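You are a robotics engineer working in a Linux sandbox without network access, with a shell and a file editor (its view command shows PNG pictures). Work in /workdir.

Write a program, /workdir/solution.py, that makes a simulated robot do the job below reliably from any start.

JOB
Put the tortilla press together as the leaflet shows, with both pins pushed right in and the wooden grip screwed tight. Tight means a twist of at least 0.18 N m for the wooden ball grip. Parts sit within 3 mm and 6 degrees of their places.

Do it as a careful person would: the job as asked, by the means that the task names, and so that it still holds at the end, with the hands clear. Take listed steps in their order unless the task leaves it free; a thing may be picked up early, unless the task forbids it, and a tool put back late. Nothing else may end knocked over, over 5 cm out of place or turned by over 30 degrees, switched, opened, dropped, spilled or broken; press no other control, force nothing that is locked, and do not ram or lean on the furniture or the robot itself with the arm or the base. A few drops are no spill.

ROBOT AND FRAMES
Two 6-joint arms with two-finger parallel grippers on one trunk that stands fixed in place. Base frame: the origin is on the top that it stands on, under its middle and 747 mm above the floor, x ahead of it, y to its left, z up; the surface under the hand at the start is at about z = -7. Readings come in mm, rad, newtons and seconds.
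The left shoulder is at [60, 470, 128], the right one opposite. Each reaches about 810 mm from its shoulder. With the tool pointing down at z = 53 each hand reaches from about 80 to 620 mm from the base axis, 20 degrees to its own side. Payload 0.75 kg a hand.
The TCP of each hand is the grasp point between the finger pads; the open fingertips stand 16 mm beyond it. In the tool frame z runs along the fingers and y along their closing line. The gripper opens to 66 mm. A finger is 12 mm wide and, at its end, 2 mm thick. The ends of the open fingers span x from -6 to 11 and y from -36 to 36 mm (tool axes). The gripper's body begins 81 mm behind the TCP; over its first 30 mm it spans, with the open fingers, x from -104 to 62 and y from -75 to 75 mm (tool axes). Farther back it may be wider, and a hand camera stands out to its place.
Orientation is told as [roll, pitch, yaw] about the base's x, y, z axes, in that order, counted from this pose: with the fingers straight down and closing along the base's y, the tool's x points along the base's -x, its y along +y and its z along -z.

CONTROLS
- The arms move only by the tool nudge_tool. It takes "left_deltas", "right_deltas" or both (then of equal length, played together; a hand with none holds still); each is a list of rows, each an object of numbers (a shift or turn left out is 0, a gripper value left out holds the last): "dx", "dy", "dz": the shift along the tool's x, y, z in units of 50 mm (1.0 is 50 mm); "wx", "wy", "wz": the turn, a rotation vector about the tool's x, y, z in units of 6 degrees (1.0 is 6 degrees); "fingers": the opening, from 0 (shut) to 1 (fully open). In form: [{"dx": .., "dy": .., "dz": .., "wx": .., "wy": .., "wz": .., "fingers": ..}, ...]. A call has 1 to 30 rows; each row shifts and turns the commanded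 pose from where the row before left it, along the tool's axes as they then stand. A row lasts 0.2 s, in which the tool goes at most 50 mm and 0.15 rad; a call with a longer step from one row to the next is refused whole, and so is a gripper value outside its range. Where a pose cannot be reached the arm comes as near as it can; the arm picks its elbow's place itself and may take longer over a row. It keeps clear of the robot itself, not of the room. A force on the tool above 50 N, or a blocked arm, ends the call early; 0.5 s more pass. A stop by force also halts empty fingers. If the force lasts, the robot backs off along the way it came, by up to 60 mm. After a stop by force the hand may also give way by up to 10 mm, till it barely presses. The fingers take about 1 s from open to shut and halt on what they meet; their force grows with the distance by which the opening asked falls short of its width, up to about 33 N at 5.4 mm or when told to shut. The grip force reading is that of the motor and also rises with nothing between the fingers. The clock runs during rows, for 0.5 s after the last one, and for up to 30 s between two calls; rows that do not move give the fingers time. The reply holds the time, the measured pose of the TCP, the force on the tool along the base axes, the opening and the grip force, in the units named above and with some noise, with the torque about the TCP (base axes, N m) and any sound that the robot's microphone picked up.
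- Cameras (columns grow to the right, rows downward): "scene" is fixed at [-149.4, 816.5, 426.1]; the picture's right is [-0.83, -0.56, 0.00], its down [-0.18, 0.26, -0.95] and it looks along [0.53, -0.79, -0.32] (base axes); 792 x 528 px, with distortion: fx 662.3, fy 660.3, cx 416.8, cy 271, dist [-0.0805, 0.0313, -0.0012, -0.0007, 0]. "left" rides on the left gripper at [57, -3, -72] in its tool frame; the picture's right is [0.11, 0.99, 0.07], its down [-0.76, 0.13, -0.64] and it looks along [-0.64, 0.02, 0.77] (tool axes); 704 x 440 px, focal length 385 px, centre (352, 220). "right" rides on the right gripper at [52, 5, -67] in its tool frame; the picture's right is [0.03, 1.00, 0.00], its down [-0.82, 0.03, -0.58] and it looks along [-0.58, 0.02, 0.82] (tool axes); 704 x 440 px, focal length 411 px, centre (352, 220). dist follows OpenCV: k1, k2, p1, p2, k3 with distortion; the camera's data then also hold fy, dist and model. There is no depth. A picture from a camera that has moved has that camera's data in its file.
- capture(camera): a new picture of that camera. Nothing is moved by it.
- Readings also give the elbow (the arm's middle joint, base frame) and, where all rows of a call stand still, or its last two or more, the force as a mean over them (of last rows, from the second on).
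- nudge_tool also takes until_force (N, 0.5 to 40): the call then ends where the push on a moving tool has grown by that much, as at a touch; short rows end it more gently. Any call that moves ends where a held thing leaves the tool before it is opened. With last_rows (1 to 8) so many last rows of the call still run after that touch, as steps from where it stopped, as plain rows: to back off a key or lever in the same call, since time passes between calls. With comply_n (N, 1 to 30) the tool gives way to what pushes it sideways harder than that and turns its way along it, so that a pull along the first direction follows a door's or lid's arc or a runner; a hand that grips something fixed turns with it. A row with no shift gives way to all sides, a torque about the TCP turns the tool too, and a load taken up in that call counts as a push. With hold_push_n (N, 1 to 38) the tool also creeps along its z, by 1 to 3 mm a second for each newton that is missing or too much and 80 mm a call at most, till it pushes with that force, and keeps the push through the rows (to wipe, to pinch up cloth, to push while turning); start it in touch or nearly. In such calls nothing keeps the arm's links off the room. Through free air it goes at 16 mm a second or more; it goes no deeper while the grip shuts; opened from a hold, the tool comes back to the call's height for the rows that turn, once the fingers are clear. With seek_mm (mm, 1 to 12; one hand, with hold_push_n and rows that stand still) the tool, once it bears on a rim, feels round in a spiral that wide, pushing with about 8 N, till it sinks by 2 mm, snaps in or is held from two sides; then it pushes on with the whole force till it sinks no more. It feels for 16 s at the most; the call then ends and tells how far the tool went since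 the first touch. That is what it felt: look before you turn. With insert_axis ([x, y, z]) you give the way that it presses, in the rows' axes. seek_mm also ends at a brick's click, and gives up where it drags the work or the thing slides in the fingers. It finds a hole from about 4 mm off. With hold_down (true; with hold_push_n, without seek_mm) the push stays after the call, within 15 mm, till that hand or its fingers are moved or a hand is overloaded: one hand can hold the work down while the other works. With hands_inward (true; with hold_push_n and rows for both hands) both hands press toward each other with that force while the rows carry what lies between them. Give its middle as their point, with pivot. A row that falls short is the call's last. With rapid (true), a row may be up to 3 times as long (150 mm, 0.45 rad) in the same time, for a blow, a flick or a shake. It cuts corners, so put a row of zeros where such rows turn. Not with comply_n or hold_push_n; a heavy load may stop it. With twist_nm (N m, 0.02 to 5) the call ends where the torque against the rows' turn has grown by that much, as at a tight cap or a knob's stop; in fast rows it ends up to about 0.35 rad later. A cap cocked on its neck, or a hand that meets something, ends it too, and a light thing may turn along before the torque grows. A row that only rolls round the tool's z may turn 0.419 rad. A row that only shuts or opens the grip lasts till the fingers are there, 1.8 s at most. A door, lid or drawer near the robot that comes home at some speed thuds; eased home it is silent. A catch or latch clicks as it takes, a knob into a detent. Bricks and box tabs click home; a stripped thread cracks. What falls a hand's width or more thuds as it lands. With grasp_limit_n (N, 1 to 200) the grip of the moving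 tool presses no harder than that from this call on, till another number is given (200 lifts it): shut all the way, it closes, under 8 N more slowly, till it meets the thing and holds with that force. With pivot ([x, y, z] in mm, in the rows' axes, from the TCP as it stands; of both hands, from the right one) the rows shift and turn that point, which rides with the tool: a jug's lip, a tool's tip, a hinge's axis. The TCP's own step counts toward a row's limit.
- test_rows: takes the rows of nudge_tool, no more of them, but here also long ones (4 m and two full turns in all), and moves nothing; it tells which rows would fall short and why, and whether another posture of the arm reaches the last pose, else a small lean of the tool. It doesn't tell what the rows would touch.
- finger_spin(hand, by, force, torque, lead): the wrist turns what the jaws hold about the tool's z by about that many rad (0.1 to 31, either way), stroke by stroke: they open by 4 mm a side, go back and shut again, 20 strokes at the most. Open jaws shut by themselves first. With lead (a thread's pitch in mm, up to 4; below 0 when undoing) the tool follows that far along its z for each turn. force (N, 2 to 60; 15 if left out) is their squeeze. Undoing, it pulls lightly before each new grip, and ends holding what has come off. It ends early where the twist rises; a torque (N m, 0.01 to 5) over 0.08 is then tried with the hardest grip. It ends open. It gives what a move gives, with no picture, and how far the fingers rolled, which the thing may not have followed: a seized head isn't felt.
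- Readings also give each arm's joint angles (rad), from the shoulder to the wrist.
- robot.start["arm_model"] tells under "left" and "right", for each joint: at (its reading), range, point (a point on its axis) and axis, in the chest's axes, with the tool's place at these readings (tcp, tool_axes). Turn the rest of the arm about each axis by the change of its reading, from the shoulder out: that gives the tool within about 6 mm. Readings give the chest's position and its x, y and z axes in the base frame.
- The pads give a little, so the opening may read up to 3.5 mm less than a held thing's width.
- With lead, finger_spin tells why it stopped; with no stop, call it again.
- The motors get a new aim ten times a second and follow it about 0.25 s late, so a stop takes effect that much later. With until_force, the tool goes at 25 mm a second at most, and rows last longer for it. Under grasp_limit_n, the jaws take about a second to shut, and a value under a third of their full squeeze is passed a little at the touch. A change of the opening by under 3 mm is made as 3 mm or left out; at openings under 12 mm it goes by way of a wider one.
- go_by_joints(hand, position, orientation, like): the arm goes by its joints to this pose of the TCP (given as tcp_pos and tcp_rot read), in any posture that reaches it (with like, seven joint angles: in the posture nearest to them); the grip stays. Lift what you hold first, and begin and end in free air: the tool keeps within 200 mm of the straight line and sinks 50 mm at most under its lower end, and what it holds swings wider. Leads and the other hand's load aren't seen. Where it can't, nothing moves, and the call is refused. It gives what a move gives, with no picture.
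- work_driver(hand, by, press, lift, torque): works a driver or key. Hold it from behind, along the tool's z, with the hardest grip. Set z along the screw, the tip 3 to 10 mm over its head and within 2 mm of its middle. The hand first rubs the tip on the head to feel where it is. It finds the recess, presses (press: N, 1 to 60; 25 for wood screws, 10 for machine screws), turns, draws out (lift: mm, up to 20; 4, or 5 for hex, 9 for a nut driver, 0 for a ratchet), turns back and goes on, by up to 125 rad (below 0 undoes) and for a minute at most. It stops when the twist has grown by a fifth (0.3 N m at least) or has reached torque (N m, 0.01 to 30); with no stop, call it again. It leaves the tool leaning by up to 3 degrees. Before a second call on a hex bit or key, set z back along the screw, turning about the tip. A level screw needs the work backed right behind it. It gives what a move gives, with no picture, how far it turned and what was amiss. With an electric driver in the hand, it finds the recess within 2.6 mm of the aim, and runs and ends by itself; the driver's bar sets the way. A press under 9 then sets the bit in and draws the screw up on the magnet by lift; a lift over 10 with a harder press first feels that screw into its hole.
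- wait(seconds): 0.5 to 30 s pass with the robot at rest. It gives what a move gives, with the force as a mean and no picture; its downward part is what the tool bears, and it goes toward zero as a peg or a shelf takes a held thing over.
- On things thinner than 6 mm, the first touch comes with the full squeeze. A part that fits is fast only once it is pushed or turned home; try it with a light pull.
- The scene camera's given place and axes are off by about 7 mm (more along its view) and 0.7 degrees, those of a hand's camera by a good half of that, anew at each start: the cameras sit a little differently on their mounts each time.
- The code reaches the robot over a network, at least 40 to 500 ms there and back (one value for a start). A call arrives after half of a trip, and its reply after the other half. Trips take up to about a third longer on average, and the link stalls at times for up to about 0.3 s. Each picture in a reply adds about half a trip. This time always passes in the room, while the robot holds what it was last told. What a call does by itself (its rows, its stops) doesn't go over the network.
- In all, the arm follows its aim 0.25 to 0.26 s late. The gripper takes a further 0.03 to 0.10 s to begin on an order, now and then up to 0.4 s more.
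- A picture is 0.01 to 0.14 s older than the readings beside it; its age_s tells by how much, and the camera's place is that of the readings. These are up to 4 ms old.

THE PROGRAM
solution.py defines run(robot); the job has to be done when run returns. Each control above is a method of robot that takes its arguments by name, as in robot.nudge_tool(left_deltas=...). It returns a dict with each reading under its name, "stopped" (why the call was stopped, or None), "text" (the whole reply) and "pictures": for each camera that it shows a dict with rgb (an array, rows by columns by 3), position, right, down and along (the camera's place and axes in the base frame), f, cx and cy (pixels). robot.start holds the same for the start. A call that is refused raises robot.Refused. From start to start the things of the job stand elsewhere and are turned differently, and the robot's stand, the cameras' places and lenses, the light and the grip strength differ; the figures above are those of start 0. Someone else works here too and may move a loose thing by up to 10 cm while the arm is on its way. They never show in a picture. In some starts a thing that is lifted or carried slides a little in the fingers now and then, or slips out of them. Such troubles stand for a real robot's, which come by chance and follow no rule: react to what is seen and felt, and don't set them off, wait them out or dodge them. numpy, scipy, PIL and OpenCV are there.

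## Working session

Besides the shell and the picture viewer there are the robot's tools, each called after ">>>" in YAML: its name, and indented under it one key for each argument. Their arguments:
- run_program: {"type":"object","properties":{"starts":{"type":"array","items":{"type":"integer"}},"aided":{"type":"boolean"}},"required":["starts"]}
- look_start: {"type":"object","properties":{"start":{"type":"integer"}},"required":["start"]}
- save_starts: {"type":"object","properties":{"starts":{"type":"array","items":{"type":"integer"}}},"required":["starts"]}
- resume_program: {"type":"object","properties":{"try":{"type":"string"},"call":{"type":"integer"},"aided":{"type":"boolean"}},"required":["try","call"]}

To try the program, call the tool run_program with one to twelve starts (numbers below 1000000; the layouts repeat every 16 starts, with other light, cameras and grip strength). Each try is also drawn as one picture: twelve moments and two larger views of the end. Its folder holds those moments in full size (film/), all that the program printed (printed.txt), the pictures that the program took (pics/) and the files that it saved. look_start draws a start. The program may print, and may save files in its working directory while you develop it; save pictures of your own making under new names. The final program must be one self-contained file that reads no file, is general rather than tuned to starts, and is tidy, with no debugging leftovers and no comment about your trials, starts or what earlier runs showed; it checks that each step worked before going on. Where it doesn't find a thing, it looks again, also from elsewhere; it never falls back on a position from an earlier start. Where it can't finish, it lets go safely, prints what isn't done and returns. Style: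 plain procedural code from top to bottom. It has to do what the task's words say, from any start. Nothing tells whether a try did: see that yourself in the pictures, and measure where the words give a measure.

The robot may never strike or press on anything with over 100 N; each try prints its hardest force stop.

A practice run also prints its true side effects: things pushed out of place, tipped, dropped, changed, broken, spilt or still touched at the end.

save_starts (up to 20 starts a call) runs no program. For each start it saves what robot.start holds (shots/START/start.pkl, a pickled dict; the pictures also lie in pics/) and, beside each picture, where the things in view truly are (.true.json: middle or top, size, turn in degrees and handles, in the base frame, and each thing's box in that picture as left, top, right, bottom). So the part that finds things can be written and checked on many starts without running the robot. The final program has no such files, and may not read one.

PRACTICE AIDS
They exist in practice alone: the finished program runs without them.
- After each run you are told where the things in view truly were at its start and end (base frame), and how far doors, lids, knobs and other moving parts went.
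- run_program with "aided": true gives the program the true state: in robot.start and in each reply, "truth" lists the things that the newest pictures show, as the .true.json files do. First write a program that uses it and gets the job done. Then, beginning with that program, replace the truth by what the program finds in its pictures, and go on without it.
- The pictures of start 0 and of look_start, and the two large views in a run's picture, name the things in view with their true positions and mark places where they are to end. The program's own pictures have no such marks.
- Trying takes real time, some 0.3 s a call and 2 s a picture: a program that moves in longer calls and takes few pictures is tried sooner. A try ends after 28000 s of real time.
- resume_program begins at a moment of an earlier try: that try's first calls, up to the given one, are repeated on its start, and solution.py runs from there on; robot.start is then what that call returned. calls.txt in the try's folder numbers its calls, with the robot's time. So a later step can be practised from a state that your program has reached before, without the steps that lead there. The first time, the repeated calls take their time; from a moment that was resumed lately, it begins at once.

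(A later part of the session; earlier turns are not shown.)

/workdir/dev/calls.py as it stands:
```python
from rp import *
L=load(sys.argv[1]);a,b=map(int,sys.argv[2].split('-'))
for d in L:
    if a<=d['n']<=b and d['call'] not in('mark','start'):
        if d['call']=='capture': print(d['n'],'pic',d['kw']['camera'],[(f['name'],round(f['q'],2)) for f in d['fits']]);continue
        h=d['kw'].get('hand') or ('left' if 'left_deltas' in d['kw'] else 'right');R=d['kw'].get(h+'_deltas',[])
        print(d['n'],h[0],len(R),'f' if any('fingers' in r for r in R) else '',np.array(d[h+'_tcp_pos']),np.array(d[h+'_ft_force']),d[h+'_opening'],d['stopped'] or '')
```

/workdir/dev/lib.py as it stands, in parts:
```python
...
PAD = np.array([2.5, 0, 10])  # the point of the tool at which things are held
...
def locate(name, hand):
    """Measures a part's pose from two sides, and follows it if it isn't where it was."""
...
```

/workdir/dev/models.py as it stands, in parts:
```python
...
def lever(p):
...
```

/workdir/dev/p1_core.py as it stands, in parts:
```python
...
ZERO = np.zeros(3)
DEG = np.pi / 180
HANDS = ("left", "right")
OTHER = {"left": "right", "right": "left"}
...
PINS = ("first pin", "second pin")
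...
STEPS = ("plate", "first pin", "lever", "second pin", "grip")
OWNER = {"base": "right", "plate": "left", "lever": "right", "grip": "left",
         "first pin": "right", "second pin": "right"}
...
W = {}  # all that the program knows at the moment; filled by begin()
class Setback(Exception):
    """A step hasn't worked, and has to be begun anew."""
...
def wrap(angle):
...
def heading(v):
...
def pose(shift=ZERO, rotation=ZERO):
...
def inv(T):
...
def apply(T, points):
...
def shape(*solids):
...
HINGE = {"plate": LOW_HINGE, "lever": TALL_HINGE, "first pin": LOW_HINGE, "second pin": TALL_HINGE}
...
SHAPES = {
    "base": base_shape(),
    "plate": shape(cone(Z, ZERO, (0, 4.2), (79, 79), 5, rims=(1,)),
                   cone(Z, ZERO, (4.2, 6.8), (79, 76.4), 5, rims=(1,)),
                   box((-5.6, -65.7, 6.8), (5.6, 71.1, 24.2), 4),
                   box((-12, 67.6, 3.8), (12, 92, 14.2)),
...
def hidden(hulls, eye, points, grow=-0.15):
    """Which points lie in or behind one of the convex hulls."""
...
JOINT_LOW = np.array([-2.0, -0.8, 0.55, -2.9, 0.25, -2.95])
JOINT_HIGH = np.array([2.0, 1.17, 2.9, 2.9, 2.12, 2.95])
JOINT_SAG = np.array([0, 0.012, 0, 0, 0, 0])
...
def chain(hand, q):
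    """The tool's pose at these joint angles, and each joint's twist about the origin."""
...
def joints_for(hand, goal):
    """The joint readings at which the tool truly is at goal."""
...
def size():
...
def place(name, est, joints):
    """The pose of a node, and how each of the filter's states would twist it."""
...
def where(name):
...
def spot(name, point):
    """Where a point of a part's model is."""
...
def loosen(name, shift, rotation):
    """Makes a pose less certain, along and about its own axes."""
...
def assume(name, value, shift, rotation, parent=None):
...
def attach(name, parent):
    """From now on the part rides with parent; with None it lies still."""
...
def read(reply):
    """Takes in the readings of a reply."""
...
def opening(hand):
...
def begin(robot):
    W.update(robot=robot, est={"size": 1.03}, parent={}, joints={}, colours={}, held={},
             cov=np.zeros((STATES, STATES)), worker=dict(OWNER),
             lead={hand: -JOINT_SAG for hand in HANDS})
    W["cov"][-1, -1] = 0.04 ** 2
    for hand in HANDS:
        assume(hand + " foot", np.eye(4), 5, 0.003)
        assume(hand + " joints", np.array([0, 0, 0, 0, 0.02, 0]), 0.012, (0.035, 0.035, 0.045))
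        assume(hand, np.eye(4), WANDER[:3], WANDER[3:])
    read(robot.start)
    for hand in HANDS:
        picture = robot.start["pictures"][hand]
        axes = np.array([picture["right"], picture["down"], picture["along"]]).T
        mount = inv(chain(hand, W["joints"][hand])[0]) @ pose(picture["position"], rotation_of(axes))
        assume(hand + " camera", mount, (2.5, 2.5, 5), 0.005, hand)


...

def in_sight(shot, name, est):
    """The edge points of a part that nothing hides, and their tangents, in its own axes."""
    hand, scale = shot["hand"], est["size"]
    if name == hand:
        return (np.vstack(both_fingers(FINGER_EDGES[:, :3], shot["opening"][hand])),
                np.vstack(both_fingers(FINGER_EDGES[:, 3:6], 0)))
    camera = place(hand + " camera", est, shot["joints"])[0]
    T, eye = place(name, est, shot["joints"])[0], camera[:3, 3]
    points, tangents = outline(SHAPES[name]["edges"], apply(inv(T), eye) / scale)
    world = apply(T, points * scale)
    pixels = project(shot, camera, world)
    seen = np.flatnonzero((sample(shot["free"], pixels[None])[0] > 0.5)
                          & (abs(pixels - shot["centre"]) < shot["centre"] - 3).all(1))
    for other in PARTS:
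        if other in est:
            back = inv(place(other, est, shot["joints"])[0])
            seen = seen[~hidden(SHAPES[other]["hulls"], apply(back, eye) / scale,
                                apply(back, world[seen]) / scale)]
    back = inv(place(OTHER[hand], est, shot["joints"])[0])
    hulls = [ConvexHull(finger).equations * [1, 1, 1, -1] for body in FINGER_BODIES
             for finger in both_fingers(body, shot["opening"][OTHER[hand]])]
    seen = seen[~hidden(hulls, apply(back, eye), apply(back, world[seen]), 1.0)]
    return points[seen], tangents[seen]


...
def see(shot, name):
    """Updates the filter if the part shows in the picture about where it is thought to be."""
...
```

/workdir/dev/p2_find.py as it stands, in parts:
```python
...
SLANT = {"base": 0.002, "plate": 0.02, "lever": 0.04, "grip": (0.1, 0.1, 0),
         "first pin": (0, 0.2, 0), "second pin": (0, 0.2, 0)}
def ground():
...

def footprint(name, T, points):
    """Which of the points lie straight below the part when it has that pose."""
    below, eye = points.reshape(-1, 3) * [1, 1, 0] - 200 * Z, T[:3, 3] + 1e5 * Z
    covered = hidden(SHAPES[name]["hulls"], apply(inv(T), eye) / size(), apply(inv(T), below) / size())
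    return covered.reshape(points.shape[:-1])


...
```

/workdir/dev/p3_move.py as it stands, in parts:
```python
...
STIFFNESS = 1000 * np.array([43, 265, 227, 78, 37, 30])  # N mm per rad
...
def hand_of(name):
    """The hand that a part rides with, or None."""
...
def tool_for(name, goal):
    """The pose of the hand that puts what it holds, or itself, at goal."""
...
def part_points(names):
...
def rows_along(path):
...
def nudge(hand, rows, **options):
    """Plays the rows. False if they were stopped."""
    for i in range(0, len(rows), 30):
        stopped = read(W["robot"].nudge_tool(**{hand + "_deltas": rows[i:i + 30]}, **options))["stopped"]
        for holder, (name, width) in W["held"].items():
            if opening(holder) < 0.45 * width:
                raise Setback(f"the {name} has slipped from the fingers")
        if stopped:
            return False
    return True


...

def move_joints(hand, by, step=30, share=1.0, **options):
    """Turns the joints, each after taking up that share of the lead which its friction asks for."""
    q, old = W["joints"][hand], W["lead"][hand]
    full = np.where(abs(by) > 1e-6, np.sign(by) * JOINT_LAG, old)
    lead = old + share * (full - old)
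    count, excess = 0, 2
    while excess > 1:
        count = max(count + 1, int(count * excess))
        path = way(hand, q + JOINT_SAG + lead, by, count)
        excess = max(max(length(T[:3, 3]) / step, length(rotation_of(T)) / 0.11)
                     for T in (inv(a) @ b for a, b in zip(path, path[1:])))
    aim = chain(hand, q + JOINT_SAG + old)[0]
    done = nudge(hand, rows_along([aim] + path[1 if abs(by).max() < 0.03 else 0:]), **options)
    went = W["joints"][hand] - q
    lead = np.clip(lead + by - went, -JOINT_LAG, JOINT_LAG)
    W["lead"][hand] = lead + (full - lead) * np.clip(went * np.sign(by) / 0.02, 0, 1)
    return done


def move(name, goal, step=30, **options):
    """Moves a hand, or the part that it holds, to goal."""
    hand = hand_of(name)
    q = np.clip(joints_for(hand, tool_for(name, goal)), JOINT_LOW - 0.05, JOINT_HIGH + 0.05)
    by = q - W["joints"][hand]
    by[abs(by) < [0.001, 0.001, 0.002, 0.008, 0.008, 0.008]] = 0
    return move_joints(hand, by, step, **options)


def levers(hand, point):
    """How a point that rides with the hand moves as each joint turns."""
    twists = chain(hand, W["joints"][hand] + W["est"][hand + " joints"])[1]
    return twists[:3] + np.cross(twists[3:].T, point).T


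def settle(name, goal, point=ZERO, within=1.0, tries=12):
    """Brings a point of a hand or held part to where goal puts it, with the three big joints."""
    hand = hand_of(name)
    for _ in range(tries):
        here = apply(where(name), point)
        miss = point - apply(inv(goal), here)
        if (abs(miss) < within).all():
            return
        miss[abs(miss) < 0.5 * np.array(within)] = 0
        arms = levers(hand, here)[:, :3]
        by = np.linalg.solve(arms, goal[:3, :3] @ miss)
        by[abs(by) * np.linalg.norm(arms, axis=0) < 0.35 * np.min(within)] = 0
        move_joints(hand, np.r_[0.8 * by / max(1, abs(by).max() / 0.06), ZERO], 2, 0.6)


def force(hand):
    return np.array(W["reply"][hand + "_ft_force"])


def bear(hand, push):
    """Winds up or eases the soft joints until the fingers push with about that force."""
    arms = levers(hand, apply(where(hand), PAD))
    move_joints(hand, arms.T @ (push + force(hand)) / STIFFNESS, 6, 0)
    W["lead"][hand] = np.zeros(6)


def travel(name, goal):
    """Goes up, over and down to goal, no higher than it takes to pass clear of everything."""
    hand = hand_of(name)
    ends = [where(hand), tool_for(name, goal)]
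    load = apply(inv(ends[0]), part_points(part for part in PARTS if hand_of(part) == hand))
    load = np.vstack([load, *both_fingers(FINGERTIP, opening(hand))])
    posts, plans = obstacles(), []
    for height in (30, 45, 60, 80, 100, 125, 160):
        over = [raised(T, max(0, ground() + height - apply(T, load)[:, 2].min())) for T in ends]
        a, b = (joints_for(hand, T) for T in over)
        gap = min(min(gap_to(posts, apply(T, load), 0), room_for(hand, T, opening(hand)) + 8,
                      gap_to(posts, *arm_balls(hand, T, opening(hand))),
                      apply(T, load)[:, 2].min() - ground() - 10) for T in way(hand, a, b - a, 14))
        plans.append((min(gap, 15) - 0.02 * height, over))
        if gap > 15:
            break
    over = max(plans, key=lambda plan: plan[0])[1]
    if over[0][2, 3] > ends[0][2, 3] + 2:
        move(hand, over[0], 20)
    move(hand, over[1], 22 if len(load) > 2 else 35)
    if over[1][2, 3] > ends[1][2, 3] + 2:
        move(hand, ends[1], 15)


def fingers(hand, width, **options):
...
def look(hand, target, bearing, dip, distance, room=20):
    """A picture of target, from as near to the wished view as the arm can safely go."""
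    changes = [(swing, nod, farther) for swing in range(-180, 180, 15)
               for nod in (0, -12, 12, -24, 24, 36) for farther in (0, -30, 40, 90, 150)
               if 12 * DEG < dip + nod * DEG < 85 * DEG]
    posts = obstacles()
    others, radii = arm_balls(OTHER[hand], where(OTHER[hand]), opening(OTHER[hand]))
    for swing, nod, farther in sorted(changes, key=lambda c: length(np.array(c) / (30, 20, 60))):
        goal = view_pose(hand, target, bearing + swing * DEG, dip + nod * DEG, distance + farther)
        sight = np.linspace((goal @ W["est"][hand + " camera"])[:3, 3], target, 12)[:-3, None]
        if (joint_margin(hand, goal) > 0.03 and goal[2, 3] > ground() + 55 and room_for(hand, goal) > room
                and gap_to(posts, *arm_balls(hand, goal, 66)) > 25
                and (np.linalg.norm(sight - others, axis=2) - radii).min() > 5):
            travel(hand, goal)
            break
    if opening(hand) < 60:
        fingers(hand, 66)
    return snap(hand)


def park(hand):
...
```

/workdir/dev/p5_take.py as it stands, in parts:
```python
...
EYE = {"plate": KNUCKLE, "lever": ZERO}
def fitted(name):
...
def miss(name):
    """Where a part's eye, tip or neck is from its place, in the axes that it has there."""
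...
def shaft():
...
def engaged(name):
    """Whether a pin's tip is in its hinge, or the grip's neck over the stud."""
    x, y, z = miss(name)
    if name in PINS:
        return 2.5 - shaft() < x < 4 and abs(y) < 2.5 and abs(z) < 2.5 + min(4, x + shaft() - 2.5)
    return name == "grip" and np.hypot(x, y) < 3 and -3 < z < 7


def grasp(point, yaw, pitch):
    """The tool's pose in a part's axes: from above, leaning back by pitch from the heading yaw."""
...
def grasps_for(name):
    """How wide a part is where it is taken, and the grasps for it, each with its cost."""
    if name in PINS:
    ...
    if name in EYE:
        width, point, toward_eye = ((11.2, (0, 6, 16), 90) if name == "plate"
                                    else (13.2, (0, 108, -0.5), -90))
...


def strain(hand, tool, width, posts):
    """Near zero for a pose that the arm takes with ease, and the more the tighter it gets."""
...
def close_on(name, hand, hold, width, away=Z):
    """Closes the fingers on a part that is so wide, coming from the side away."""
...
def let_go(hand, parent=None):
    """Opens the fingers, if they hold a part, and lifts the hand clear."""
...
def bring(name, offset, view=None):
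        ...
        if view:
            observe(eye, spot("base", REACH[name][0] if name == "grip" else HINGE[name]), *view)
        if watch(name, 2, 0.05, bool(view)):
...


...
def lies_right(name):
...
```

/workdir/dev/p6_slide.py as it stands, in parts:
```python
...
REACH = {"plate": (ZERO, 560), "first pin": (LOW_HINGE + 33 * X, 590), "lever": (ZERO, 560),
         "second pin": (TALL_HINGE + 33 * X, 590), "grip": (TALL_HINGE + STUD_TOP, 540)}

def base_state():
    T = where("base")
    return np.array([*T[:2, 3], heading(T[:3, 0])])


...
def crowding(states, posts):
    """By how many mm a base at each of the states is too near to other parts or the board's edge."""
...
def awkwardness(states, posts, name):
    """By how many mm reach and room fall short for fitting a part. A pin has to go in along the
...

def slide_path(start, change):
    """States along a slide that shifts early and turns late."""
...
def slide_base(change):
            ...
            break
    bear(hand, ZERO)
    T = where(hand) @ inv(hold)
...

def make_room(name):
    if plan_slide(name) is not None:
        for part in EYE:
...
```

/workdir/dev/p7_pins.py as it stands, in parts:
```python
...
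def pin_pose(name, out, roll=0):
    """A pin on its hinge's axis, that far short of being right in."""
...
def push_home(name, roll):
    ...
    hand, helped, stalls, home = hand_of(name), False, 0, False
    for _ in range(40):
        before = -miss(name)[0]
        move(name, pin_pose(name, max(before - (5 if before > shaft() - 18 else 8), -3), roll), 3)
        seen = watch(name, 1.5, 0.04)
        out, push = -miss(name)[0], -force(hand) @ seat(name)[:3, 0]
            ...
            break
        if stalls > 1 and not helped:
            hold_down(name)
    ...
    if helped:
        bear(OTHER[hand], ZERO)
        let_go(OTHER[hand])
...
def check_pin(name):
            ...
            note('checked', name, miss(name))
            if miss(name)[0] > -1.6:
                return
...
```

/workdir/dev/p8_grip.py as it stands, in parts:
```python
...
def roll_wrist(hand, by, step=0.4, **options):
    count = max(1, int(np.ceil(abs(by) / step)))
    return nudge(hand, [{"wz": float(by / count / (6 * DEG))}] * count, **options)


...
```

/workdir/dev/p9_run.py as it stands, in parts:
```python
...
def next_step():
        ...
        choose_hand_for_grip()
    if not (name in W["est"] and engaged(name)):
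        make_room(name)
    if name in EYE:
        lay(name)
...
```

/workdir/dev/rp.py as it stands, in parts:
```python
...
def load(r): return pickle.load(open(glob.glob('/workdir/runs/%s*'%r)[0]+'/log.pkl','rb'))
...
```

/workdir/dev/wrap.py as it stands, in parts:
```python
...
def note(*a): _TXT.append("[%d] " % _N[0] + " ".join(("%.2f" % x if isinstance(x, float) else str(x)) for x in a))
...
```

```bash
cd /workdir; tail -n +47 runs/029_start43/notes.txt | cut -c1-150 | head -40; echo; sed -n '/\[202\]/,/\[296\]/p' runs/029_start32/notes.txt | cut -c1-150; sed -n '/\[424\]/,$p' runs/029_start32/notes.txt | cut -c1-150 | head -70
```

```text
[262] == setback t=505
[277] not seen 277 base 0.00
[281] == base known t=544
[298] closed on plate 0.40 [1.3 0.5 1.1]
[300] == plate held t=583
[307] not seen 306 base 0.00
[307] not seen 307 base 0.00
[321] not seen 320 plate 0.14
[321] not seen 320 base 0.00
[321] not seen 321 base 0.00
[335] not seen 334 plate 0.06
[335] not seen 334 base 0.00
[335] not seen 335 base 0.00
[343] == setback t=677
[358] == base known t=704
[373] closed on plate 0.40 [0.5 0.7 1.4]
[375] == plate held t=730
[382] not seen 381 base 0.00
[382] not seen 382 base 0.00
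[396] not seen 395 base 0.00
[396] not seen 396 base 0.00
[405] ! stopped in row 22 (left hand): the held thing left the tool; the commanded pose is now the measured one
[405] == setback t=800
[416] not seen 416 base 0.00
[420] == base known t=828
[455] closed on plate 0.40 [-1.5  1.2  5.7]
[457] == plate held t=902
[464] not seen 463 base 0.00
[464] not seen 464 base 0.00
[477] not seen 476 base 0.00
[477] not seen 477 base 0.00
[485] ! heard: thud | stopped in row 13 (left hand): the held thing left the tool; the commanded pose is now the measured one
[485] == setback t=965
[499] == base known t=987
[518] closed on plate 0.40 [1.  0.6 1.6]
[520] == plate held t=1022
[527] not seen 526 base 0.00
[527] not seen 527 base 0.00
[541] not seen 540 plate 0.14
[541] not seen 540 base 0.00

[202] == first pin held t=356
[204]   push [-10.1   0.5  -3.8] 0 [ 249.9   32.2 -105.5]
[206]   push [-10.2  -0.3  -3.1] 2 [ 251.5   35.1 -103.6]
[206] hold down [-35.  44.  30.] 16
[212] held [-33.5  43.2  33.4] [-2.8 -1.1 27.5]
[215]   push [-10.2  -1.2   6. ] 11 [ 253.4   36.7 -102.2]
[217]   push [-6.8 -0.6  1.5] 20 [ 253.8   37.4 -102. ]
[219]   push [-5.3 -0.7  1.9] 23 [ 255.2   37.2 -100.8]
[221]   push [-6.1 -1.2  0.6] 27 [257.7  36.7 -98.7]
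[223]   push [-5.7 -2.   0.5] 28 [261.2  35.9 -96. ]
[225]   push [-5.7 -2.5  0.3] 29 [264.2  35.5 -93.6]
[227]   push [-5.3 -2.7 -0. ] 29 [267.5  34.9 -90.7]
[246] entered [ 3.4 -0.7  0.7]
[248]   push [-40.9  -0.2  -0.5] 9 [266.7  33.4 -91.4]
[250]   push [-40.7  -0.3  -0.8] 10 [267.2  34.5 -90.6]
[250] hold down [-35.  44.  30.] 18
[257] held [-34.4  43.9  34.9] [-1.7 -1.5 33.1]
[260]   push [-40.4  -0.2  -0.5] 14 [267.2  34.4 -90.5]
[262]   push [-38.   -0.2  -1.3] 16 [267.4  34.5 -90.4]
[264]   push [-36.6  -0.2  -0.7] 17 [267.6  34.6 -90.4]
[266]   push [-32.   -0.2  -0.5] 20 [267.4  34.5 -90.2]
[268]   push [-28.3  -0.2  -0.7] 19 [267.7  34.2 -90. ]
[270]   push [-23.5  -0.1  -0.8] 16 [267.8  34.4 -89.9]
[272]   push [-17.6   0.1  -1.4] 19 [267.9  34.1 -89.8]
[274]   push [-10.2  -0.   -2. ] 19 [268.1  34.1 -89.8]
[276]   push [-5.6 -0.6 -1.7] 18 [268.2  34.2 -89.5]
[278]   push [-4.9 -1.7 -1.9] 22 [271.2  34.3 -87.3]
[280]   push [-5.3 -1.6 -1.3] 22 [275.3  34.4 -84. ]
[282]   push [-5.7 -1.5 -1.2] 22 [277.3  35.1 -82.1]
[284]   push [-5.9 -2.   0.1] 24 [279.8  37.2 -80.7]
[286]   push [-4.6 -2.3 -0.2] 26 [281.9  38.5 -79.7]
[288]   push [-4.2 -2.8 -1.3] 26 [284.   38.5 -78. ]
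[293] not seen 293 base 0.00
[296] == setback t=488
[424] entered [ 3.1 -0.3  0.7]
[426]   push [-41.   -0.2   0.6] 10 [ 249.9   58.9 -107.6]
[428]   push [-40.8  -0.2   0.4] 10 [ 250.6   60.4 -106.2]
[428] hold down [-35.  44.  30.] 16
[436] held [-31.9  43.7  34.1] [ 1.3  2.  28.2]
[439]   push [-39.   -0.1  -0.4] 15 [ 251.    60.2 -106.3]
[441]   push [-37.   -0.1  -0.7] 16 [ 250.8   60.2 -106.3]
[443]   push [-32.8   0.   -0.9] 18 [ 250.8   60.2 -106.2]
[445]   push [-27.5  -0.2  -1.2] 18 [ 250.7   60.  -106.1]
[447]   push [-21.8  -0.2  -1.3] 16 [ 250.5   59.7 -106.2]
[449]   push [-16.   -0.3  -1.7] 19 [ 250.5   59.7 -106.2]
[451]   push [-10.1  -0.4  -1.5] 20 [ 250.7   60.  -106.1]
[453]   push [-3.1 -0.3 -1.2] 21 [ 250.5   59.5 -106.1]
[455]   push [-0.3  0.1  1. ] 23 [ 250.3   59.5 -105.9]
[457]   push [ 0.5 -0.  -0.2] 27 [ 250.6   59.4 -105.7]
[467] checked first pin [-10.6   0.8   0.4]
[469] checked first pin [-11.    0.5   0.8]
[469] == setback t=762
[478] == base known t=781
[488] closed on first pin -1.50 [0.6 0.7 0.1]
[490] == first pin held t=803
[492]   push [-16.1   0.5  -3.3] -7 [ 247.9   59.6 -107.7]
[494]   push [-14.2  -0.9   1.2] -4 [ 249.7   61.6 -106.3]
[496]   push [-13.1  -1.3   0.6] 3 [ 251.6   65.5 -104.7]
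[498]   push [-12.8  -2.6   3.6] 5 [ 253.5   70.3 -102.4]
[505] not seen 505 base 0.11
[507] not seen 507 base 0.11
[511] not seen 511 base 0.12
[518] not seen 516 base 0.03
[518] not seen 518 base 0.03
[534] == setback t=874
[544] ! right hand out of reach, approached as far as the arm can: row 1 (row 1: the arm can't take that pose from this posture; short by 0.0 mm and 0
[551] not seen 549 base 0.03
[551] not seen 551 base 0.04
[555] == base known t=928
[565] slide [ 236.1   -3.9 -103.7] [-10.  70.  -5.] left 0.00 8 [ -1.  -94.9  64.7]
[572] closed on base 0.70 [0.7 0.4 0.9]
[593] slid [ 224.8   61.2 -112.1]
[593] lies plate [0.6 0.2 0.9] 2.12
[607] closed on first pin -1.50 [-0.7  1.1 -0.2]
[609] == first pin held t=1038
[611]   push [-12.7  -0.1   1.2] 1 [ 225.1   62.6 -111.6]
[613]   push [-8.5 -0.5 -0.4] 9 [ 226.1   62.2 -110.8]
[615]   push [-8.8 -0.7  0.1] 9 [ 227.6   65.2 -108.9]
[617]   push [-9.7 -1.   0. ] 10 [ 229.7   69.1 -106.4]
[617] hold down [-35.  44.  30.] 20
[624] held [-32.8  42.7  33.3] [-1.1  2.5 30.5]
[627]   push [-8.8  0.2  0. ] 23 [ 230.1   69.6 -106.1]
[629]   push [-3.4 -0.4  2.4] 23 [ 230.3   69.2 -105.8]
[631]   push [-2.1  0.3 -5.4] 25 [ 230.6   69.6 -105.5]
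[633]   push [-4.4 -0.7 -2.6] 14 [ 233.4   70.6 -104.2]
[635]   push [-2.  -2.   2.4] 19 [ 236.9   70.  -101.2]
[637]   push [-4.8 -1.7 -3.2] 32 [238.6  70.3 -99.6]
[639]   push [-6.8 -2.3 -2.8] 19 [244.   70.2 -95.5]
[641]   push [ 2.5 -1.9  1.5] 23 [248.2  70.9 -94.9]
[643]   push [ 5.  -1.6  1.2] 30 [248.8  71.8 -94.8]
[652] not seen 652 base 0.00
[679] entered [-0.3  0.3  2.3]
[694] entered [ 3.2 -0.1  1.9]
[696]   push [-44.   -0.2   2.1] 9 [245.5  75.5 -93.4]
[699] == setback t=1156
[715] == base known t=1186
[729] closed on plate 0.40 [ 1.1 -0.5  1.2]
[731] == plate held t=1218
[738] not seen 738 base 0.00
[745] not seen 745 base 0.00
[745] between [-0.1  0.3  7.7]
[751] lies plate [0.4 0.3 0.6] 0.22
[751] == plate t=1241
[756] slide [245.1  75.3 -91. ] [-10. -10. -20.] left 0.00 8 [ -1.  -94.8  64.6]
```

View /workdir/runs/029_start43/film.png

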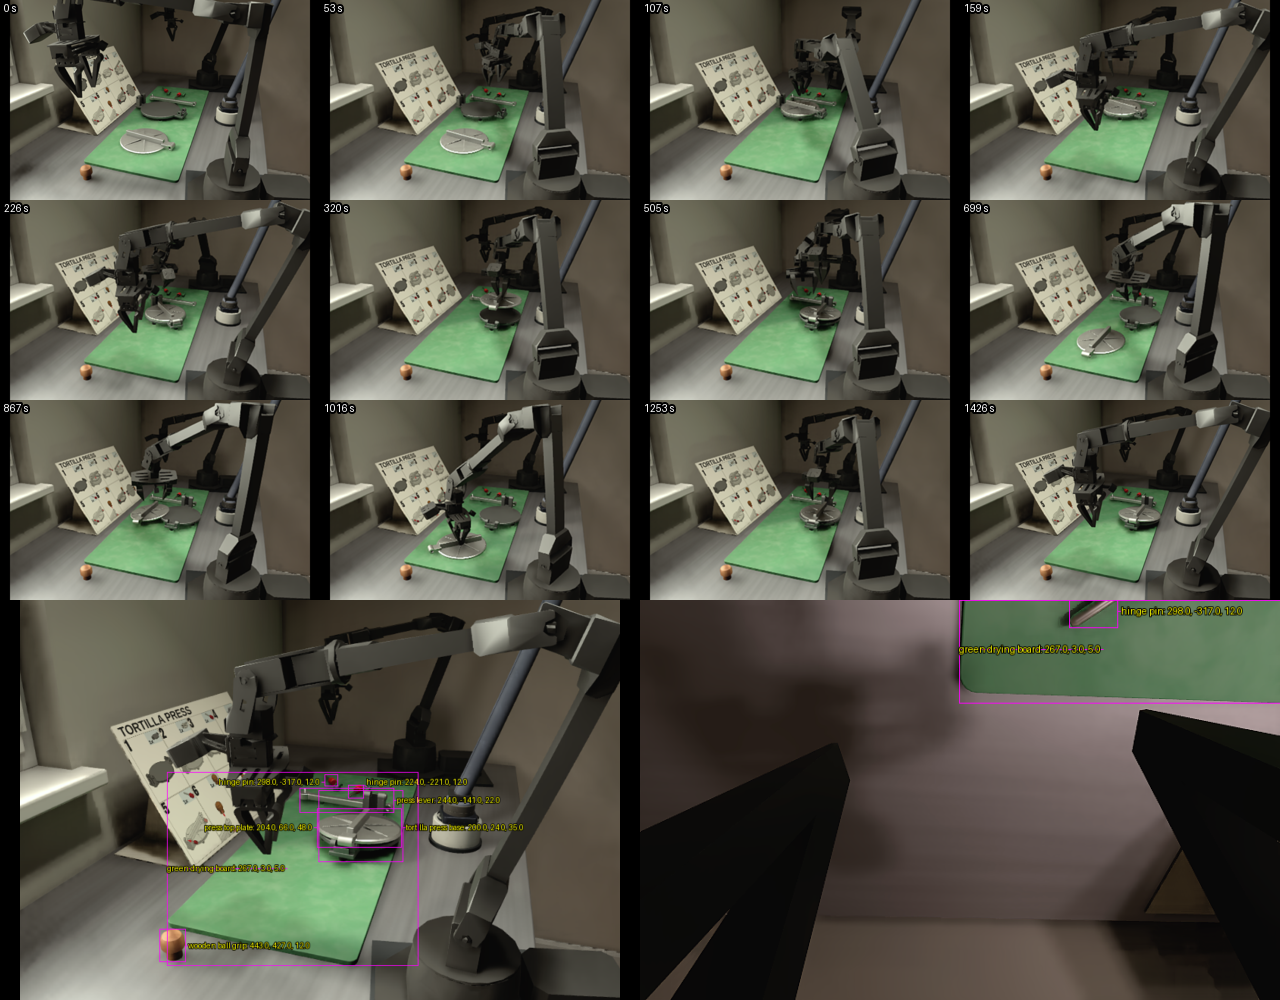

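```bash
cd /workdir/dev && cat > o_creep.py <<'E'
from rp import *
for r in sys.argv[2:]:
  L=load(r); out=[]
  for d in L:
    if d['call']=='capture':
        for f in d['fits']:
            if f['name']==sys.argv[1] and f['parent'].get(f['name']) in HANDS and f['ok'] and d['kw']['camera']==f['parent'][f['name']]:
                T=inv(f['est'][f['name']]); out.append('%d t=%.0f %s %.0f'%(d['n'],d['reply']['t'],apply(T,PAD)[1:],np.arcsin(T[1,2])/DEG))
  print(r,'; '.join(out[:30]))
E
python3 o_creep.py plate 029_start43 029_start44 029_start32 029_start39;  python3 o_creep.py lever 029_start44; python3 calls.py 029_start43 258-264; python3 - <<'E'
from rp import *
for r in ('029_start43','029_start44','029_start32','029_start39'):
    L=load(r); print(r,[ (d['left_grip_force'],d['left_ft_force']) for d in L if d['call']=='nudge_tool' and 39<=d['n']<=43])
E
```

```text
029_start43 41 t=83 [ 4.8 18.1] 3; 48 t=94 [ 6.5 17.7] 1; 55 t=102 [ 6.3 17.7] 1; 169 t=317 [ 6.  18.4] 2; 176 t=326 [ 6.3 18.4] 2; 189 t=357 [ 6.1 26. ] 3; 202 t=387 [ 6.  26.1] 3; 240 t=457 [ 7.3 17.8] 0; 247 t=469 [ 6.1 23.6] 2; 261 t=501 [ 7.9 27. ] -11; 300 t=583 [ 7.4 18.5] 0; 307 t=592 [ 7.7 18.5] 0; 321 t=625 [ 2.7 20. ] -10; 335 t=657 [ 0.3 21.1] -10; 375 t=730 [ 8.7 17.9] 1; 382 t=742 [ 7.4 18.4] 1; 396 t=774 [10.3 20.6] -12; 457 t=902 [ 6.9 16.2] -0; 464 t=913 [ 7.5 14.1] 1; 477 t=943 [ 7.6 14.4] -4; 520 t=1022 [ 8.5 17.6] 1; 527 t=1034 [ 8.2 18.3] 0; 541 t=1066 [ 4.2 26.8] -6; 584 t=1147 [ 7.5 15.7] -0; 591 t=1160 [ 8.5 28.6] -2; 643 t=1264 [ 5.5 18.7] 1; 650 t=1273 [ 5.  29.6] 2; 664 t=1306 [-2.2 31.8] -11; 716 t=1411 [12.2 17.6] 14
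029_start44 40 t=87 [ 4.6 18.8] -14; 47 t=99 [ 6.6 18.2] -15; 60 t=131 [ 7.  18.2] -15; 73 t=163 [ 6.8 18.6] -16; 112 t=246 [ 3.7 18.5] -13; 119 t=258 [ 7.  18.1] -15; 124 t=264 [ 7.5 17.8] -15
029_start32 40 t=88 [ 5.  16.8] 2; 47 t=102 [ 6.8 16.1] 0; 53 t=110 [ 6.7 16.1] -5; 70 t=130 [ 6.6 16.3] -8; 331 t=548 [ 9.8 18.1] -0; 339 t=560 [ 8.7 17.6] 1; 347 t=569 [ 8.6 17.7] -0; 731 t=1218 [ 7.2 17.8] 1; 738 t=1227 [ 7.4 17.8] 1; 745 t=1235 [ 7.2 17.8] 1; 1047 t=1765 [ 8.  17.8] 1; 1055 t=1776 [ 7.5 17.9] 1; 1060 t=1782 [ 7.8 17.9] 1
029_start39 40 t=72 [ 9.4 17.4] -1; 47 t=81 [ 9.4 17.4] -1; 57 t=90 [ 9.  17.4] -1
029_start44 474 t=863 [117.1   7.1] 17; 482 t=881 [118.6   7.8] 16; 487 t=887 [119.6   7. ] 16
258 r 23  [266.7 -24.9 102.8] [-2.5 -3.6  0.4] 65.7 
259 pic right []
260 pic right [('plate', 0.24), ('base', 0.0)]
261 pic left [('plate', 0.35), ('base', 0.0)]
262 l 8  [195.7  27.1 168.5] [ 0.6 -2.4  0.7] 0.0 stopped in row 6 (left hand): the held thing left the tool; the commanded pose is now the measured one
263 l 2 f [195.7  28.  168.4] [-0.6  3.4 -1.9] 26.1 
264 l 5  [195.4  28.6 215.8] [-1.7  5.7 -2.1] 26.1 
029_start43 [(33.0, [-2.6, 3.3, 17.0]), (32.7, [0.2, -0.6, -6.8]), (33.3, [1.1, -0.3, -6.8]), (32.6, [-4.1, 8.6, -5.1])]
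029_start44 [(31.1, [-0.4, -0.4, -7.5]), (30.5, [0.7, 0.2, -6.7]), (31.1, [-3.2, 5.7, -4.0]), (31.0, [3.4, -7.2, -4.4])]
029_start32 [(32.9, [0.9, 1.2, -10.0]), (33.3, [0.5, 0.1, -10.2]), (33.2, [-4.4, 12.8, -8.6]), (32.7, [6.4, -14.9, -7.1])]
029_start39 [(33.1, [0.1, -0.4, -9.7]), (33.0, [0.4, -0.5, -10.1]), (32.8, [-5.5, 10.4, -8.1]), (32.7, [6.9, -12.1, -5.7])]
```

```bash
cd /workdir/dev && python3 rp.py 1.6 029_start43:175@330x290 029_start39:46,56; python3 calls.py 029_start43 31-40;  python3 calls.py 029_start39 31-39; python3 calls.py 029_start44 31-39
```

```text
31 l 2 f [307.4 217.5  73.1] [-2.5  2.  -0.1] 32.1 
32 l 5  [307.  221.8  46.5] [1.3 0.4 1.5] 32.1 
33 l 4  [307.1 220.7  29.9] [-1.4  2.8 11. ] 31.8 
34 l 1  [307.1 220.7  29.8] [-2.5  3.9 13.4] 31.8 
35 l 1  [307.1 220.6  29.8] [-2.4  4.1 15.3] 31.8 
36 l 1  [307.1 220.4  29.8] [-4.   6.4 18.2] 31.5 
37 l 1  [307.1 220.4  29.8] [-2.5  6.5 18.2] 31.5 
38 l 1  [307.1 220.4  29.8] [-5.   6.3 20.3] 31.5 
39 l 2 f [307.4 218.3  29.6] [-2.6  3.3 17. ] 12.3 
40 l 5  [302.6 223.   48.4] [ 0.2 -0.6 -6.8] 12.3 
31 l 5  [262.9 185.3  50.8] [ 1.2 -0.4  1.9] 31.9 
32 l 4  [262.7 186.   34.6] [-0.5  0.7  7.8] 31.9 
33 l 1  [262.7 186.   34.4] [-4.6  4.7 12.4] 31.9 
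34 l 1  [262.9 185.6  34.4] [-2.2  2.9 13.5] 31.9 
35 l 1  [263.  185.6  34.3] [-4.   4.8 17.2] 31.9 
36 l 1  [262.9 185.5  34.3] [-2.6  1.9 19.8] 31.6 
37 l 1  [262.9 185.5  34.3] [-3.5  2.9 21. ] 31.9 
38 l 2 f [263.1 184.9  33.4] [-1.  -0.8 16.6] 12.6 
39 l 5  [258.6 193.2  49.2] [ 0.1 -0.4 -9.7] 12.6 
31 l 5  [355.9 241.3  50.2] [ 0.7 -0.5  2.3] 32.0 
32 l 4  [354.6 240.1  34.6] [0.  1.4 6.8] 32.3 
33 l 2  [354.9 239.9  34.5] [-2.1  2.8  9.4] 32.3 
34 l 2  [355.  240.   34.4] [-0.5  0.8 13.7] 32.3 
35 l 2  [354.9 240.1  34.4] [ 0.4 -0.2 12.9] 32.3 
36 l 2  [355.  240.2  34.3] [-2.  -0.5 16.4] 32.3 
37 l 2  [355.  240.3  34.3] [ 0.1 -2.  17.4] 32.3 
38 l 2 f [356.9 241.3  34.4] [-0.1 -1.5 14.8] 12.2 
39 l 5  [348.3 248.5  50.4] [-0.4 -0.4 -7.5] 12.2 
```

View /tmp/m.png

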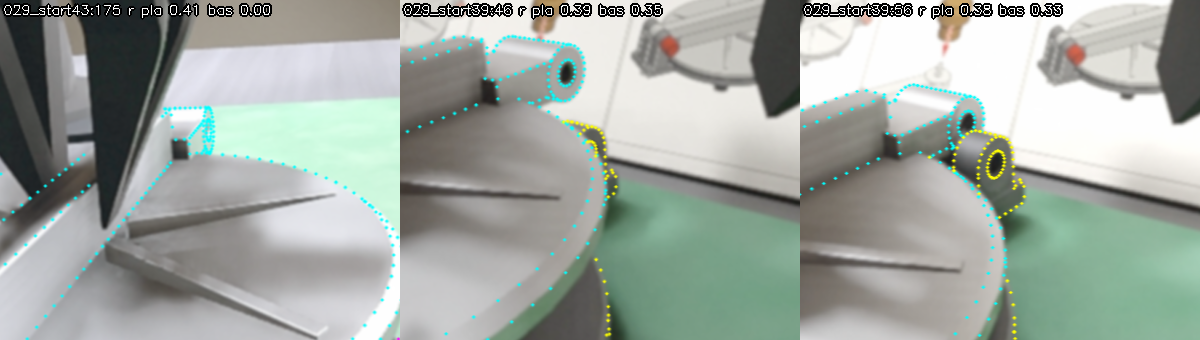

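```bash
cd /workdir/dev && cp p[0-9]_*.py ../old/
python3 - <<'E'
import re
def sub(f,a,b,n=1):
    s=open(f).read(); assert s.count(a)>=1,(f,a); open(f,'w').write(s.replace(a,b) if n==0 else s.replace(a,b,n))
sub('p1_core.py','''    read(robot.start)
''','''    read(robot.start)
    W["aim"] = dict(W["joints"])
''')
sub('p3_move.py','''        for holder, (name, width) in W["held"].items():
            if opening(holder) < 0.45 * width:''','''        if stopped:
            W["aim"][hand] = W["joints"][hand]
        for holder, (name, width) in W["held"].items():
            if opening(holder) < 0.45 * width:''')
sub('p3_move.py','''    aim = chain(hand, q + JOINT_SAG + old)[0]
    done = nudge(hand, rows_along([aim] + path[1 if abs(by).max() < 0.03 else 0:]), **options)
''','''    path = [chain(hand, q + JOINT_SAG + old)[0]] + path[1 if abs(by).max() < 0.03 else 0:]
    W["aim"][hand] = W["aim"][hand] + lead - old + by
    nudge(hand, rows_along(path))
''')
sub('p3_move.py','''def move_joints(hand, by, step=30, share=1.0, **options):''','''def move_joints(hand, by, step=30, share=1.0):''')
sub('p3_move.py','''np.clip(went * np.sign(by) / 0.02, 0, 1)
    return done
''','''np.clip(went * np.sign(by) / 0.02, 0, 1)
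''')
sub('p3_move.py','''def move(name, goal, step=30, **options):
    """Moves a hand, or the part that it holds, to goal."""
    hand = hand_of(name)
    q = np.clip(joints_for(hand, tool_for(name, goal)), JOINT_LOW - 0.05, JOINT_HIGH + 0.05)
    by = q - W["joints"][hand]
    by[abs(by) < [0.001, 0.001, 0.002, 0.008, 0.008, 0.008]] = 0
    return move_joints(hand, by, step, **options)
''','''def move(name, goal, step=30):
    """Moves a hand, or the part that it holds, to goal or as near as the arm reaches."""
    hand = hand_of(name)
    q = joints_for(hand, tool_for(name, goal))
    q += max(0, JOINT_LOW[2] - 0.05 - q[2]) * np.array([0, -0.5, 1, 0, -0.5, 0])
    by = q.clip(JOINT_LOW - 0.05, JOINT_HIGH + 0.05) - W["joints"][hand]
    by[abs(by) < [0.001, 0.001, 0.002, 0.008, 0.008, 0.008]] = 0
    move_joints(hand, by, step)


def guide(name, goal, slack, step):
    """Moves toward goal without straining against errors within slack, in the goal's axes."""
    move(name, goal @ pose((inv(goal) @ where(name))[:3, 3].clip(-slack, slack)), step)
''')
sub('p3_move.py','''        miss = point - apply(inv(goal), here)
        if (abs(miss) < within).all():''','''        miss = point - apply(inv(goal), here)
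        if force(hand)[2] > 10:  # it rests on something
            miss -= min(0, miss @ goal[2, :3]) * goal[2, :3]
        if (abs(miss) < within).all():''')
sub('p3_move.py','''def force(hand):
    return np.array(W["reply"][hand + "_ft_force"])


def bear(hand, push):
    """Winds up or eases the soft joints until the fingers push with about that force."""
    arms = levers(hand, apply(where(hand), PAD))
    move_joints(hand, arms.T @ (push + force(hand)) / STIFFNESS, 6, 0)
    W["lead"][hand] = np.zeros(6)
''','''def bear(hand, push):
    """Winds up the soft joints until the fingers push with about that force."""
    arms = levers(hand, apply(where(hand), PAD))
    move_joints(hand, arms.T @ (push + force(hand)) / STIFFNESS, 6, 0)


def ease(hand):
    """Takes the command back to where the arm is, so that it neither pushes nor springs away."""
    move_joints(hand, (W["joints"][hand] - W["aim"][hand]).clip(-0.2, 0.2), 6, 0)
    W["lead"][hand] = np.zeros(6)
''')
sub('p3_move.py','''def levers(hand, point):''','''def force(hand):
    return np.array(W["reply"][hand + "_ft_force"])


def levers(hand, point):''')
sub('p3_move.py','''        move(hand, ends[1], 15)
''','''        move(hand, ends[1], 15)
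    W["aim"][hand] = W["joints"][hand] + W["lead"][hand]
''')
sub('p3_move.py','''    for swing, nod, farther in sorted(changes''','''    held = [name for name, _ in W["held"].values()]
    for swing, nod, farther in sorted(changes''')
sub('p3_move.py','''                and (np.linalg.norm(sight - others, axis=2) - radii).min() > 5):''','''                and (np.linalg.norm(sight - others, axis=2) - radii).min() > 5
                and not any(behind(name, where(name), sight[0, 0], target[None])[0] for name in held)):''')
sub('p2_find.py','''def footprint(name, T, points):
    """Which of the points lie straight below the part when it has that pose."""
    below, eye = points.reshape(-1, 3) * [1, 1, 0] - 200 * Z, T[:3, 3] + 1e5 * Z
    covered = hidden(SHAPES[name]["hulls"], apply(inv(T), eye) / size(), apply(inv(T), below) / size())
    return covered.reshape(points.shape[:-1])
''','''def footprint(name, T, points):
    """Which of the points lie straight below the part when it has that pose."""
    below = points.reshape(-1, 3) * [1, 1, 0] - 200 * Z
    return behind(name, T, T[:3, 3] + 1e5 * Z, below).reshape(points.shape[:-1])
''')
sub('p1_core.py','''def in_sight(shot, name, est):''','''def behind(name, T, eye, points):
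    """Which of the points a part with that pose hides from eye."""
    return hidden(SHAPES[name]["hulls"], apply(inv(T), eye) / size(), apply(inv(T), points) / size())


def in_sight(shot, name, est):''')
sub('p1_core.py','''            back = inv(place(other, est, shot["joints"])[0])
            seen = seen[~hidden(SHAPES[other]["hulls"], apply(back, eye) / scale,
                                apply(back, world[seen]) / scale)]
''','''            seen = seen[~behind(other, place(other, est, shot["joints"])[0], eye, world[seen])]
''')
sub('p5_take.py','''spot("base", REACH[name][0] if name == "grip" else HINGE[name]), *view)''','''spot("base", REACH[name][0] if name == "grip" else HINGE[name] + 5 * Z), *view)''')
sub('p5_take.py','(11.2, (0, 6, 16), 90)','(11.2, (0, 6, 16.8), 90)')
sub('p7_pins.py','''        move(name, pin_pose(name, max(before - (5 if before > shaft() - 18 else 8), -3), roll), 3)
''','''        step = 5 if before > shaft() - 18 else 8
        guide(name, pin_pose(name, max(before - step, -3), roll), 1.2 * (Y + Z), 3)
''')
sub('p7_pins.py','''    for _ in range(40):
        before''','''    yaw = base_state()[2]
    for _ in range(40):
        before''')
sub('p7_pins.py','''        if stalls > 1 and not helped:''','''        if not helped and out > 1.3 and (stalls > 1 or abs(wrap(base_state()[2] - yaw)) > 2 * DEG):''')
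sub('p7_pins.py','bear(hand, ZERO)','ease(hand)')
sub('p7_pins.py','bear(OTHER[hand], ZERO)','ease(OTHER[hand])')
sub('p7_pins.py','if miss(name)[0] > -1.6:','if -1.6 < miss(name)[0] < 3:')
sub('p9_run.py','bear(hand, ZERO)','ease(hand)')
sub('p8_grip.py','''    count = max(1, int(np.ceil(abs(by) / step)))
''','''    count = max(1, int(np.ceil(abs(by) / step)))
    W["aim"][hand] = W["aim"][hand] + by * np.r_[ZERO, Z]
''')
s=open('p6_slide.py').read()
i=s.index('def slide_path'); 
s=s[:i]+'''def slide_path(change):
    """The base's states along a steady turn about one point, from where it is now."""
    angles = np.linspace(0, change[2] + 1e-6, 9)
    shifts = complex(*change[:2]) * np.expm1(1j * angles) / np.expm1(1j * angles[-1])
    return base_state() + np.c_[shifts.real, shifts.imag, angles]


def skid(changes, handle):
    """By how many mm each slide strays from how the base would trail after the handle by itself.
    That much the fingers have to force, which twists the handle out of them."""
    angles = changes[:, 2] + 1e-6
    pull = changes @ [1, 1j, 0] * 1j * angles / np.expm1(1j * angles) * np.exp(-1j * base_state()[2])
    return (abs(pull.real + FEET_RADIUS ** 2 * angles / handle[1])
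            - 0.25 * np.hypot(abs(pull), FEET_RADIUS * angles)).clip(0)


def drawbacks(states, posts, steps):
    return crowding(states, posts) + sum(weight * awkwardness(states, posts, name)
                                         for weight, name in zip((1.5, 0.5, 0.5, 0.5), steps))


def best_slide(handle, posts, steps):
    changes = np.mgrid[-160:161:10, -200:201:10, -175:180:5].reshape(3, -1).T * [1, 1, DEG]
    effort = 3 * skid(changes, handle) + 0.05 * np.linalg.norm(changes * [1, 1, 80], axis=1)
    likely = np.argsort(effort + drawbacks(base_state() + changes, posts[:0], steps))[:3000]
    costs = effort[likely] + drawbacks(base_state() + changes[likely], posts, steps)
    paths = [(costs[i], slide_path(changes[likely[i]])) for i in np.argsort(costs)[:600]]
    return min(paths, key=lambda path: path[0] + crowding(path[1][1:], posts).max())[1]


def plan_slide(posts, steps):
    """The hand, grasp, width and path for the slide that best suits the steps to come, by a free
    pair of ears or by the pinned lever. None if no slide helps."""
    handles = [(49, HINGE[pin] + Z - X) for pin in PINS if not engaged(pin)]
    handles += [(13.2, np.array([0, 70, 53]))] * engaged("second pin")
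    plans = [(drawbacks(base_state()[None], posts, steps)[0] - 5, None)]
    for width, handle in handles:
        states = best_slide(handle, posts, steps)
        path = [pose((x, y, ground()), yaw * Z) for x, y, yaw in states]
        for hand, yaw, pitch in product(HANDS, (90, -90), (0, 20, -20)):
            hold = grasp(handle, yaw, pitch)
            strains = [strain(hand, T @ hold, min(66, width + 20), posts) for T in path]
            flips = abs(np.diff([joints_for(hand, T @ hold)[5] for T in path[:1] + path])) > 2
            costs = drawbacks(states, posts, steps) + 25 * np.maximum.accumulate(strains + 99 * flips) ** 2
            plans += [(costs[end] + abs(pitch) / 5 - handle[2] / 5 + 10, (hand, hold, width, path[1:end + 1]))
                      for end in range(2, 9)]
    cost, plan = min(plans, key=lambda plan: plan[0])
    note('slide', base_state() / [1, 1, DEG], round(plans[0][0]), plan and (plan[0], round(plan[1][1, 3]), len(plan[3]), plan[3][-1][:2, 3], round(heading(plan[3][-1][:3, 0]) / DEG)), round(cost))
    return plan


def slide_base(hand, hold, width, path):
    park(OTHER[hand])
    close_on("base", hand, hold, width)
    for T in path + path[-1:]:
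        guide(hand, T @ hold, 2 * Z, 8)
        note('  sliding', opening(hand) - size() * width, force(hand), (where(hand) - T @ hold)[:3, 3])
        if abs(opening(hand) - size() * width) > 5:
            break
    ease(hand)
    T = where(hand) @ inv(hold)
    assume("base", pose((*T[:2, 3], ground()), heading(T[:3, 0]) * Z), (8, 8, 1), SLANT["base"] + 0.08 * Z)
    fingers(hand, size() * width + 20)
    let_go(hand)
    locate("base", hand)
    shots = locate("base", OTHER[hand])
    note('slid', base_state() / [1, 1, DEG])
    for name, pin in zip(EYE, PINS):
        if fitted(name) and not engaged(pin):
            loosen(name, (0.5, 2, 0), 0.02 * Z)
            if not (any([see(shot, name) for shot in shots]) and lies_right(name)):
                attach(name, None)
                raise Setback(f"the {name} has shifted")


def make_room(name):
    """Slides the press over the board until the hands have reach and room to fit this part."""
    steps = STEPS[STEPS.index(name):]
    loose = [part for part in steps if not engaged(part)]
    for count in range(5):
        if awkwardness(base_state()[None], part_points(loose), name)[0] < 12:
            return
        for part in EYE:
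            if part in loose and not count:
                locate(part, OWNER[part])
        plan = plan_slide(part_points(loose)[::2], steps[:1] if name == "plate" else steps)
        if not plan:
            return
        slide_base(*plan)
'''
s=s.replace('''

def base_state():''','''FEET_RADIUS = 85


def base_state():''',1)
open('p6_slide.py','w').write(s)
sub('p5_take.py','''    x, y, z = miss(name)
    if name in PINS:
        return 2.5 - shaft() < x < 4 and abs(y) < 2.5 and abs(z) < 2.5 + min(4, x + shaft() - 2.5)
''','''    if name not in W["est"] or (name == "grip" and not fitted("lever")):
        return False
    x, y, z = miss(name).tolist()
    if name in PINS:
        return bool(2.5 - shaft() < x < 4 and abs(y) < 2.5 and abs(z) < min(6.5, x + shaft()))
''')
sub('p9_run.py','''    if not (name in W["est"] and engaged(name)):
        make_room(name)
''','''    make_room(name)
''')
E
sed -n 1,12p p6_slide.py; cat lay.py
```

```text
# ---------------------------------------------------------------- making room and reach

# For each step, the point of the base that the hand works at, and how far from its shoulder it may be.
REACH = {"plate": (ZERO, 560), "first pin": (LOW_HINGE + 33 * X, 590), "lever": (ZERO, 560),
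         "second pin": (TALL_HINGE + 33 * X, 590), "grip": (TALL_HINGE + STUD_TOP, 540)}
FEET_RADIUS = 85


def base_state():
    T = where("base")
    return np.array([*T[:2, 3], heading(T[:3, 0])])

import json,glob,numpy as np,cv2
def things(s):
    out={}
    for f in glob.glob('/workdir/shots/%d/pics/*.true.json'%s):
        for t in json.load(open(f))['things']:
            if 'yaw' in t and 'leaf' not in t['name']: out[(t['name'],tuple(t['centre']))]=t
    return list(out.values())
if __name__=='__main__':
  ims=[]
  for s in range(16):
    im=np.full((230,400,3),255,np.uint8);k=.36
    P=lambda p:(int(200-p[1]*k),int(222-p[0]*k))
    for y in(470,-470): cv2.circle(im,P((60,y)),int(555*k),(200,200,255),1);cv2.circle(im,P((60,y)),4,(0,0,0),-1)
    for t in things(s):
        a=np.radians(t['yaw']);x=np.array([np.cos(a),np.sin(a)]);y=np.array([-x[1],x[0]]);c=np.array(t['centre'][:2]);sx,sy=t['size'][0]/2,t['size'][1]/2;n=t['name']
        if 'base' in n: cv2.circle(im,P(c),int(sx*k),(0,0,0),1);cv2.line(im,P(c-y*sy),P(c+y*sy),(0,0,0),1);cv2.line(im,P(c+y*97),P(c+y*97+x*80),(0,0,255),1);cv2.line(im,P(c-y*97),P(c-y*97+x*80),(255,0,255),1);cv2.circle(im,P(c+y*105),3,(0,140,255),-1)
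        elif 'plate' in n: cv2.circle(im,P(c-13*y),int(sx*k),(255,0,0),1);cv2.line(im,P(c-y*80),P(c+y*sy),(255,0,0),2)
        else: cv2.polylines(im,[np.array([P(c+i*sx*x+j*sy*y) for i,j in((1,1),(1,-1),(-1,-1),(-1,1))])],True,(0,160,0) if 'board' in n else (0,0,255) if 'pin' in n else (0,140,255) if 'grip' in n else (90,90,90),1)
    cv2.putText(im,str(s),(190,20),0,.6,(0,0,0),1);ims.append(im)
  cv2.imwrite('/tmp/m.png',np.vstack([np.hstack(ims[i:i+4]) for i in range(0,16,4)]))
```

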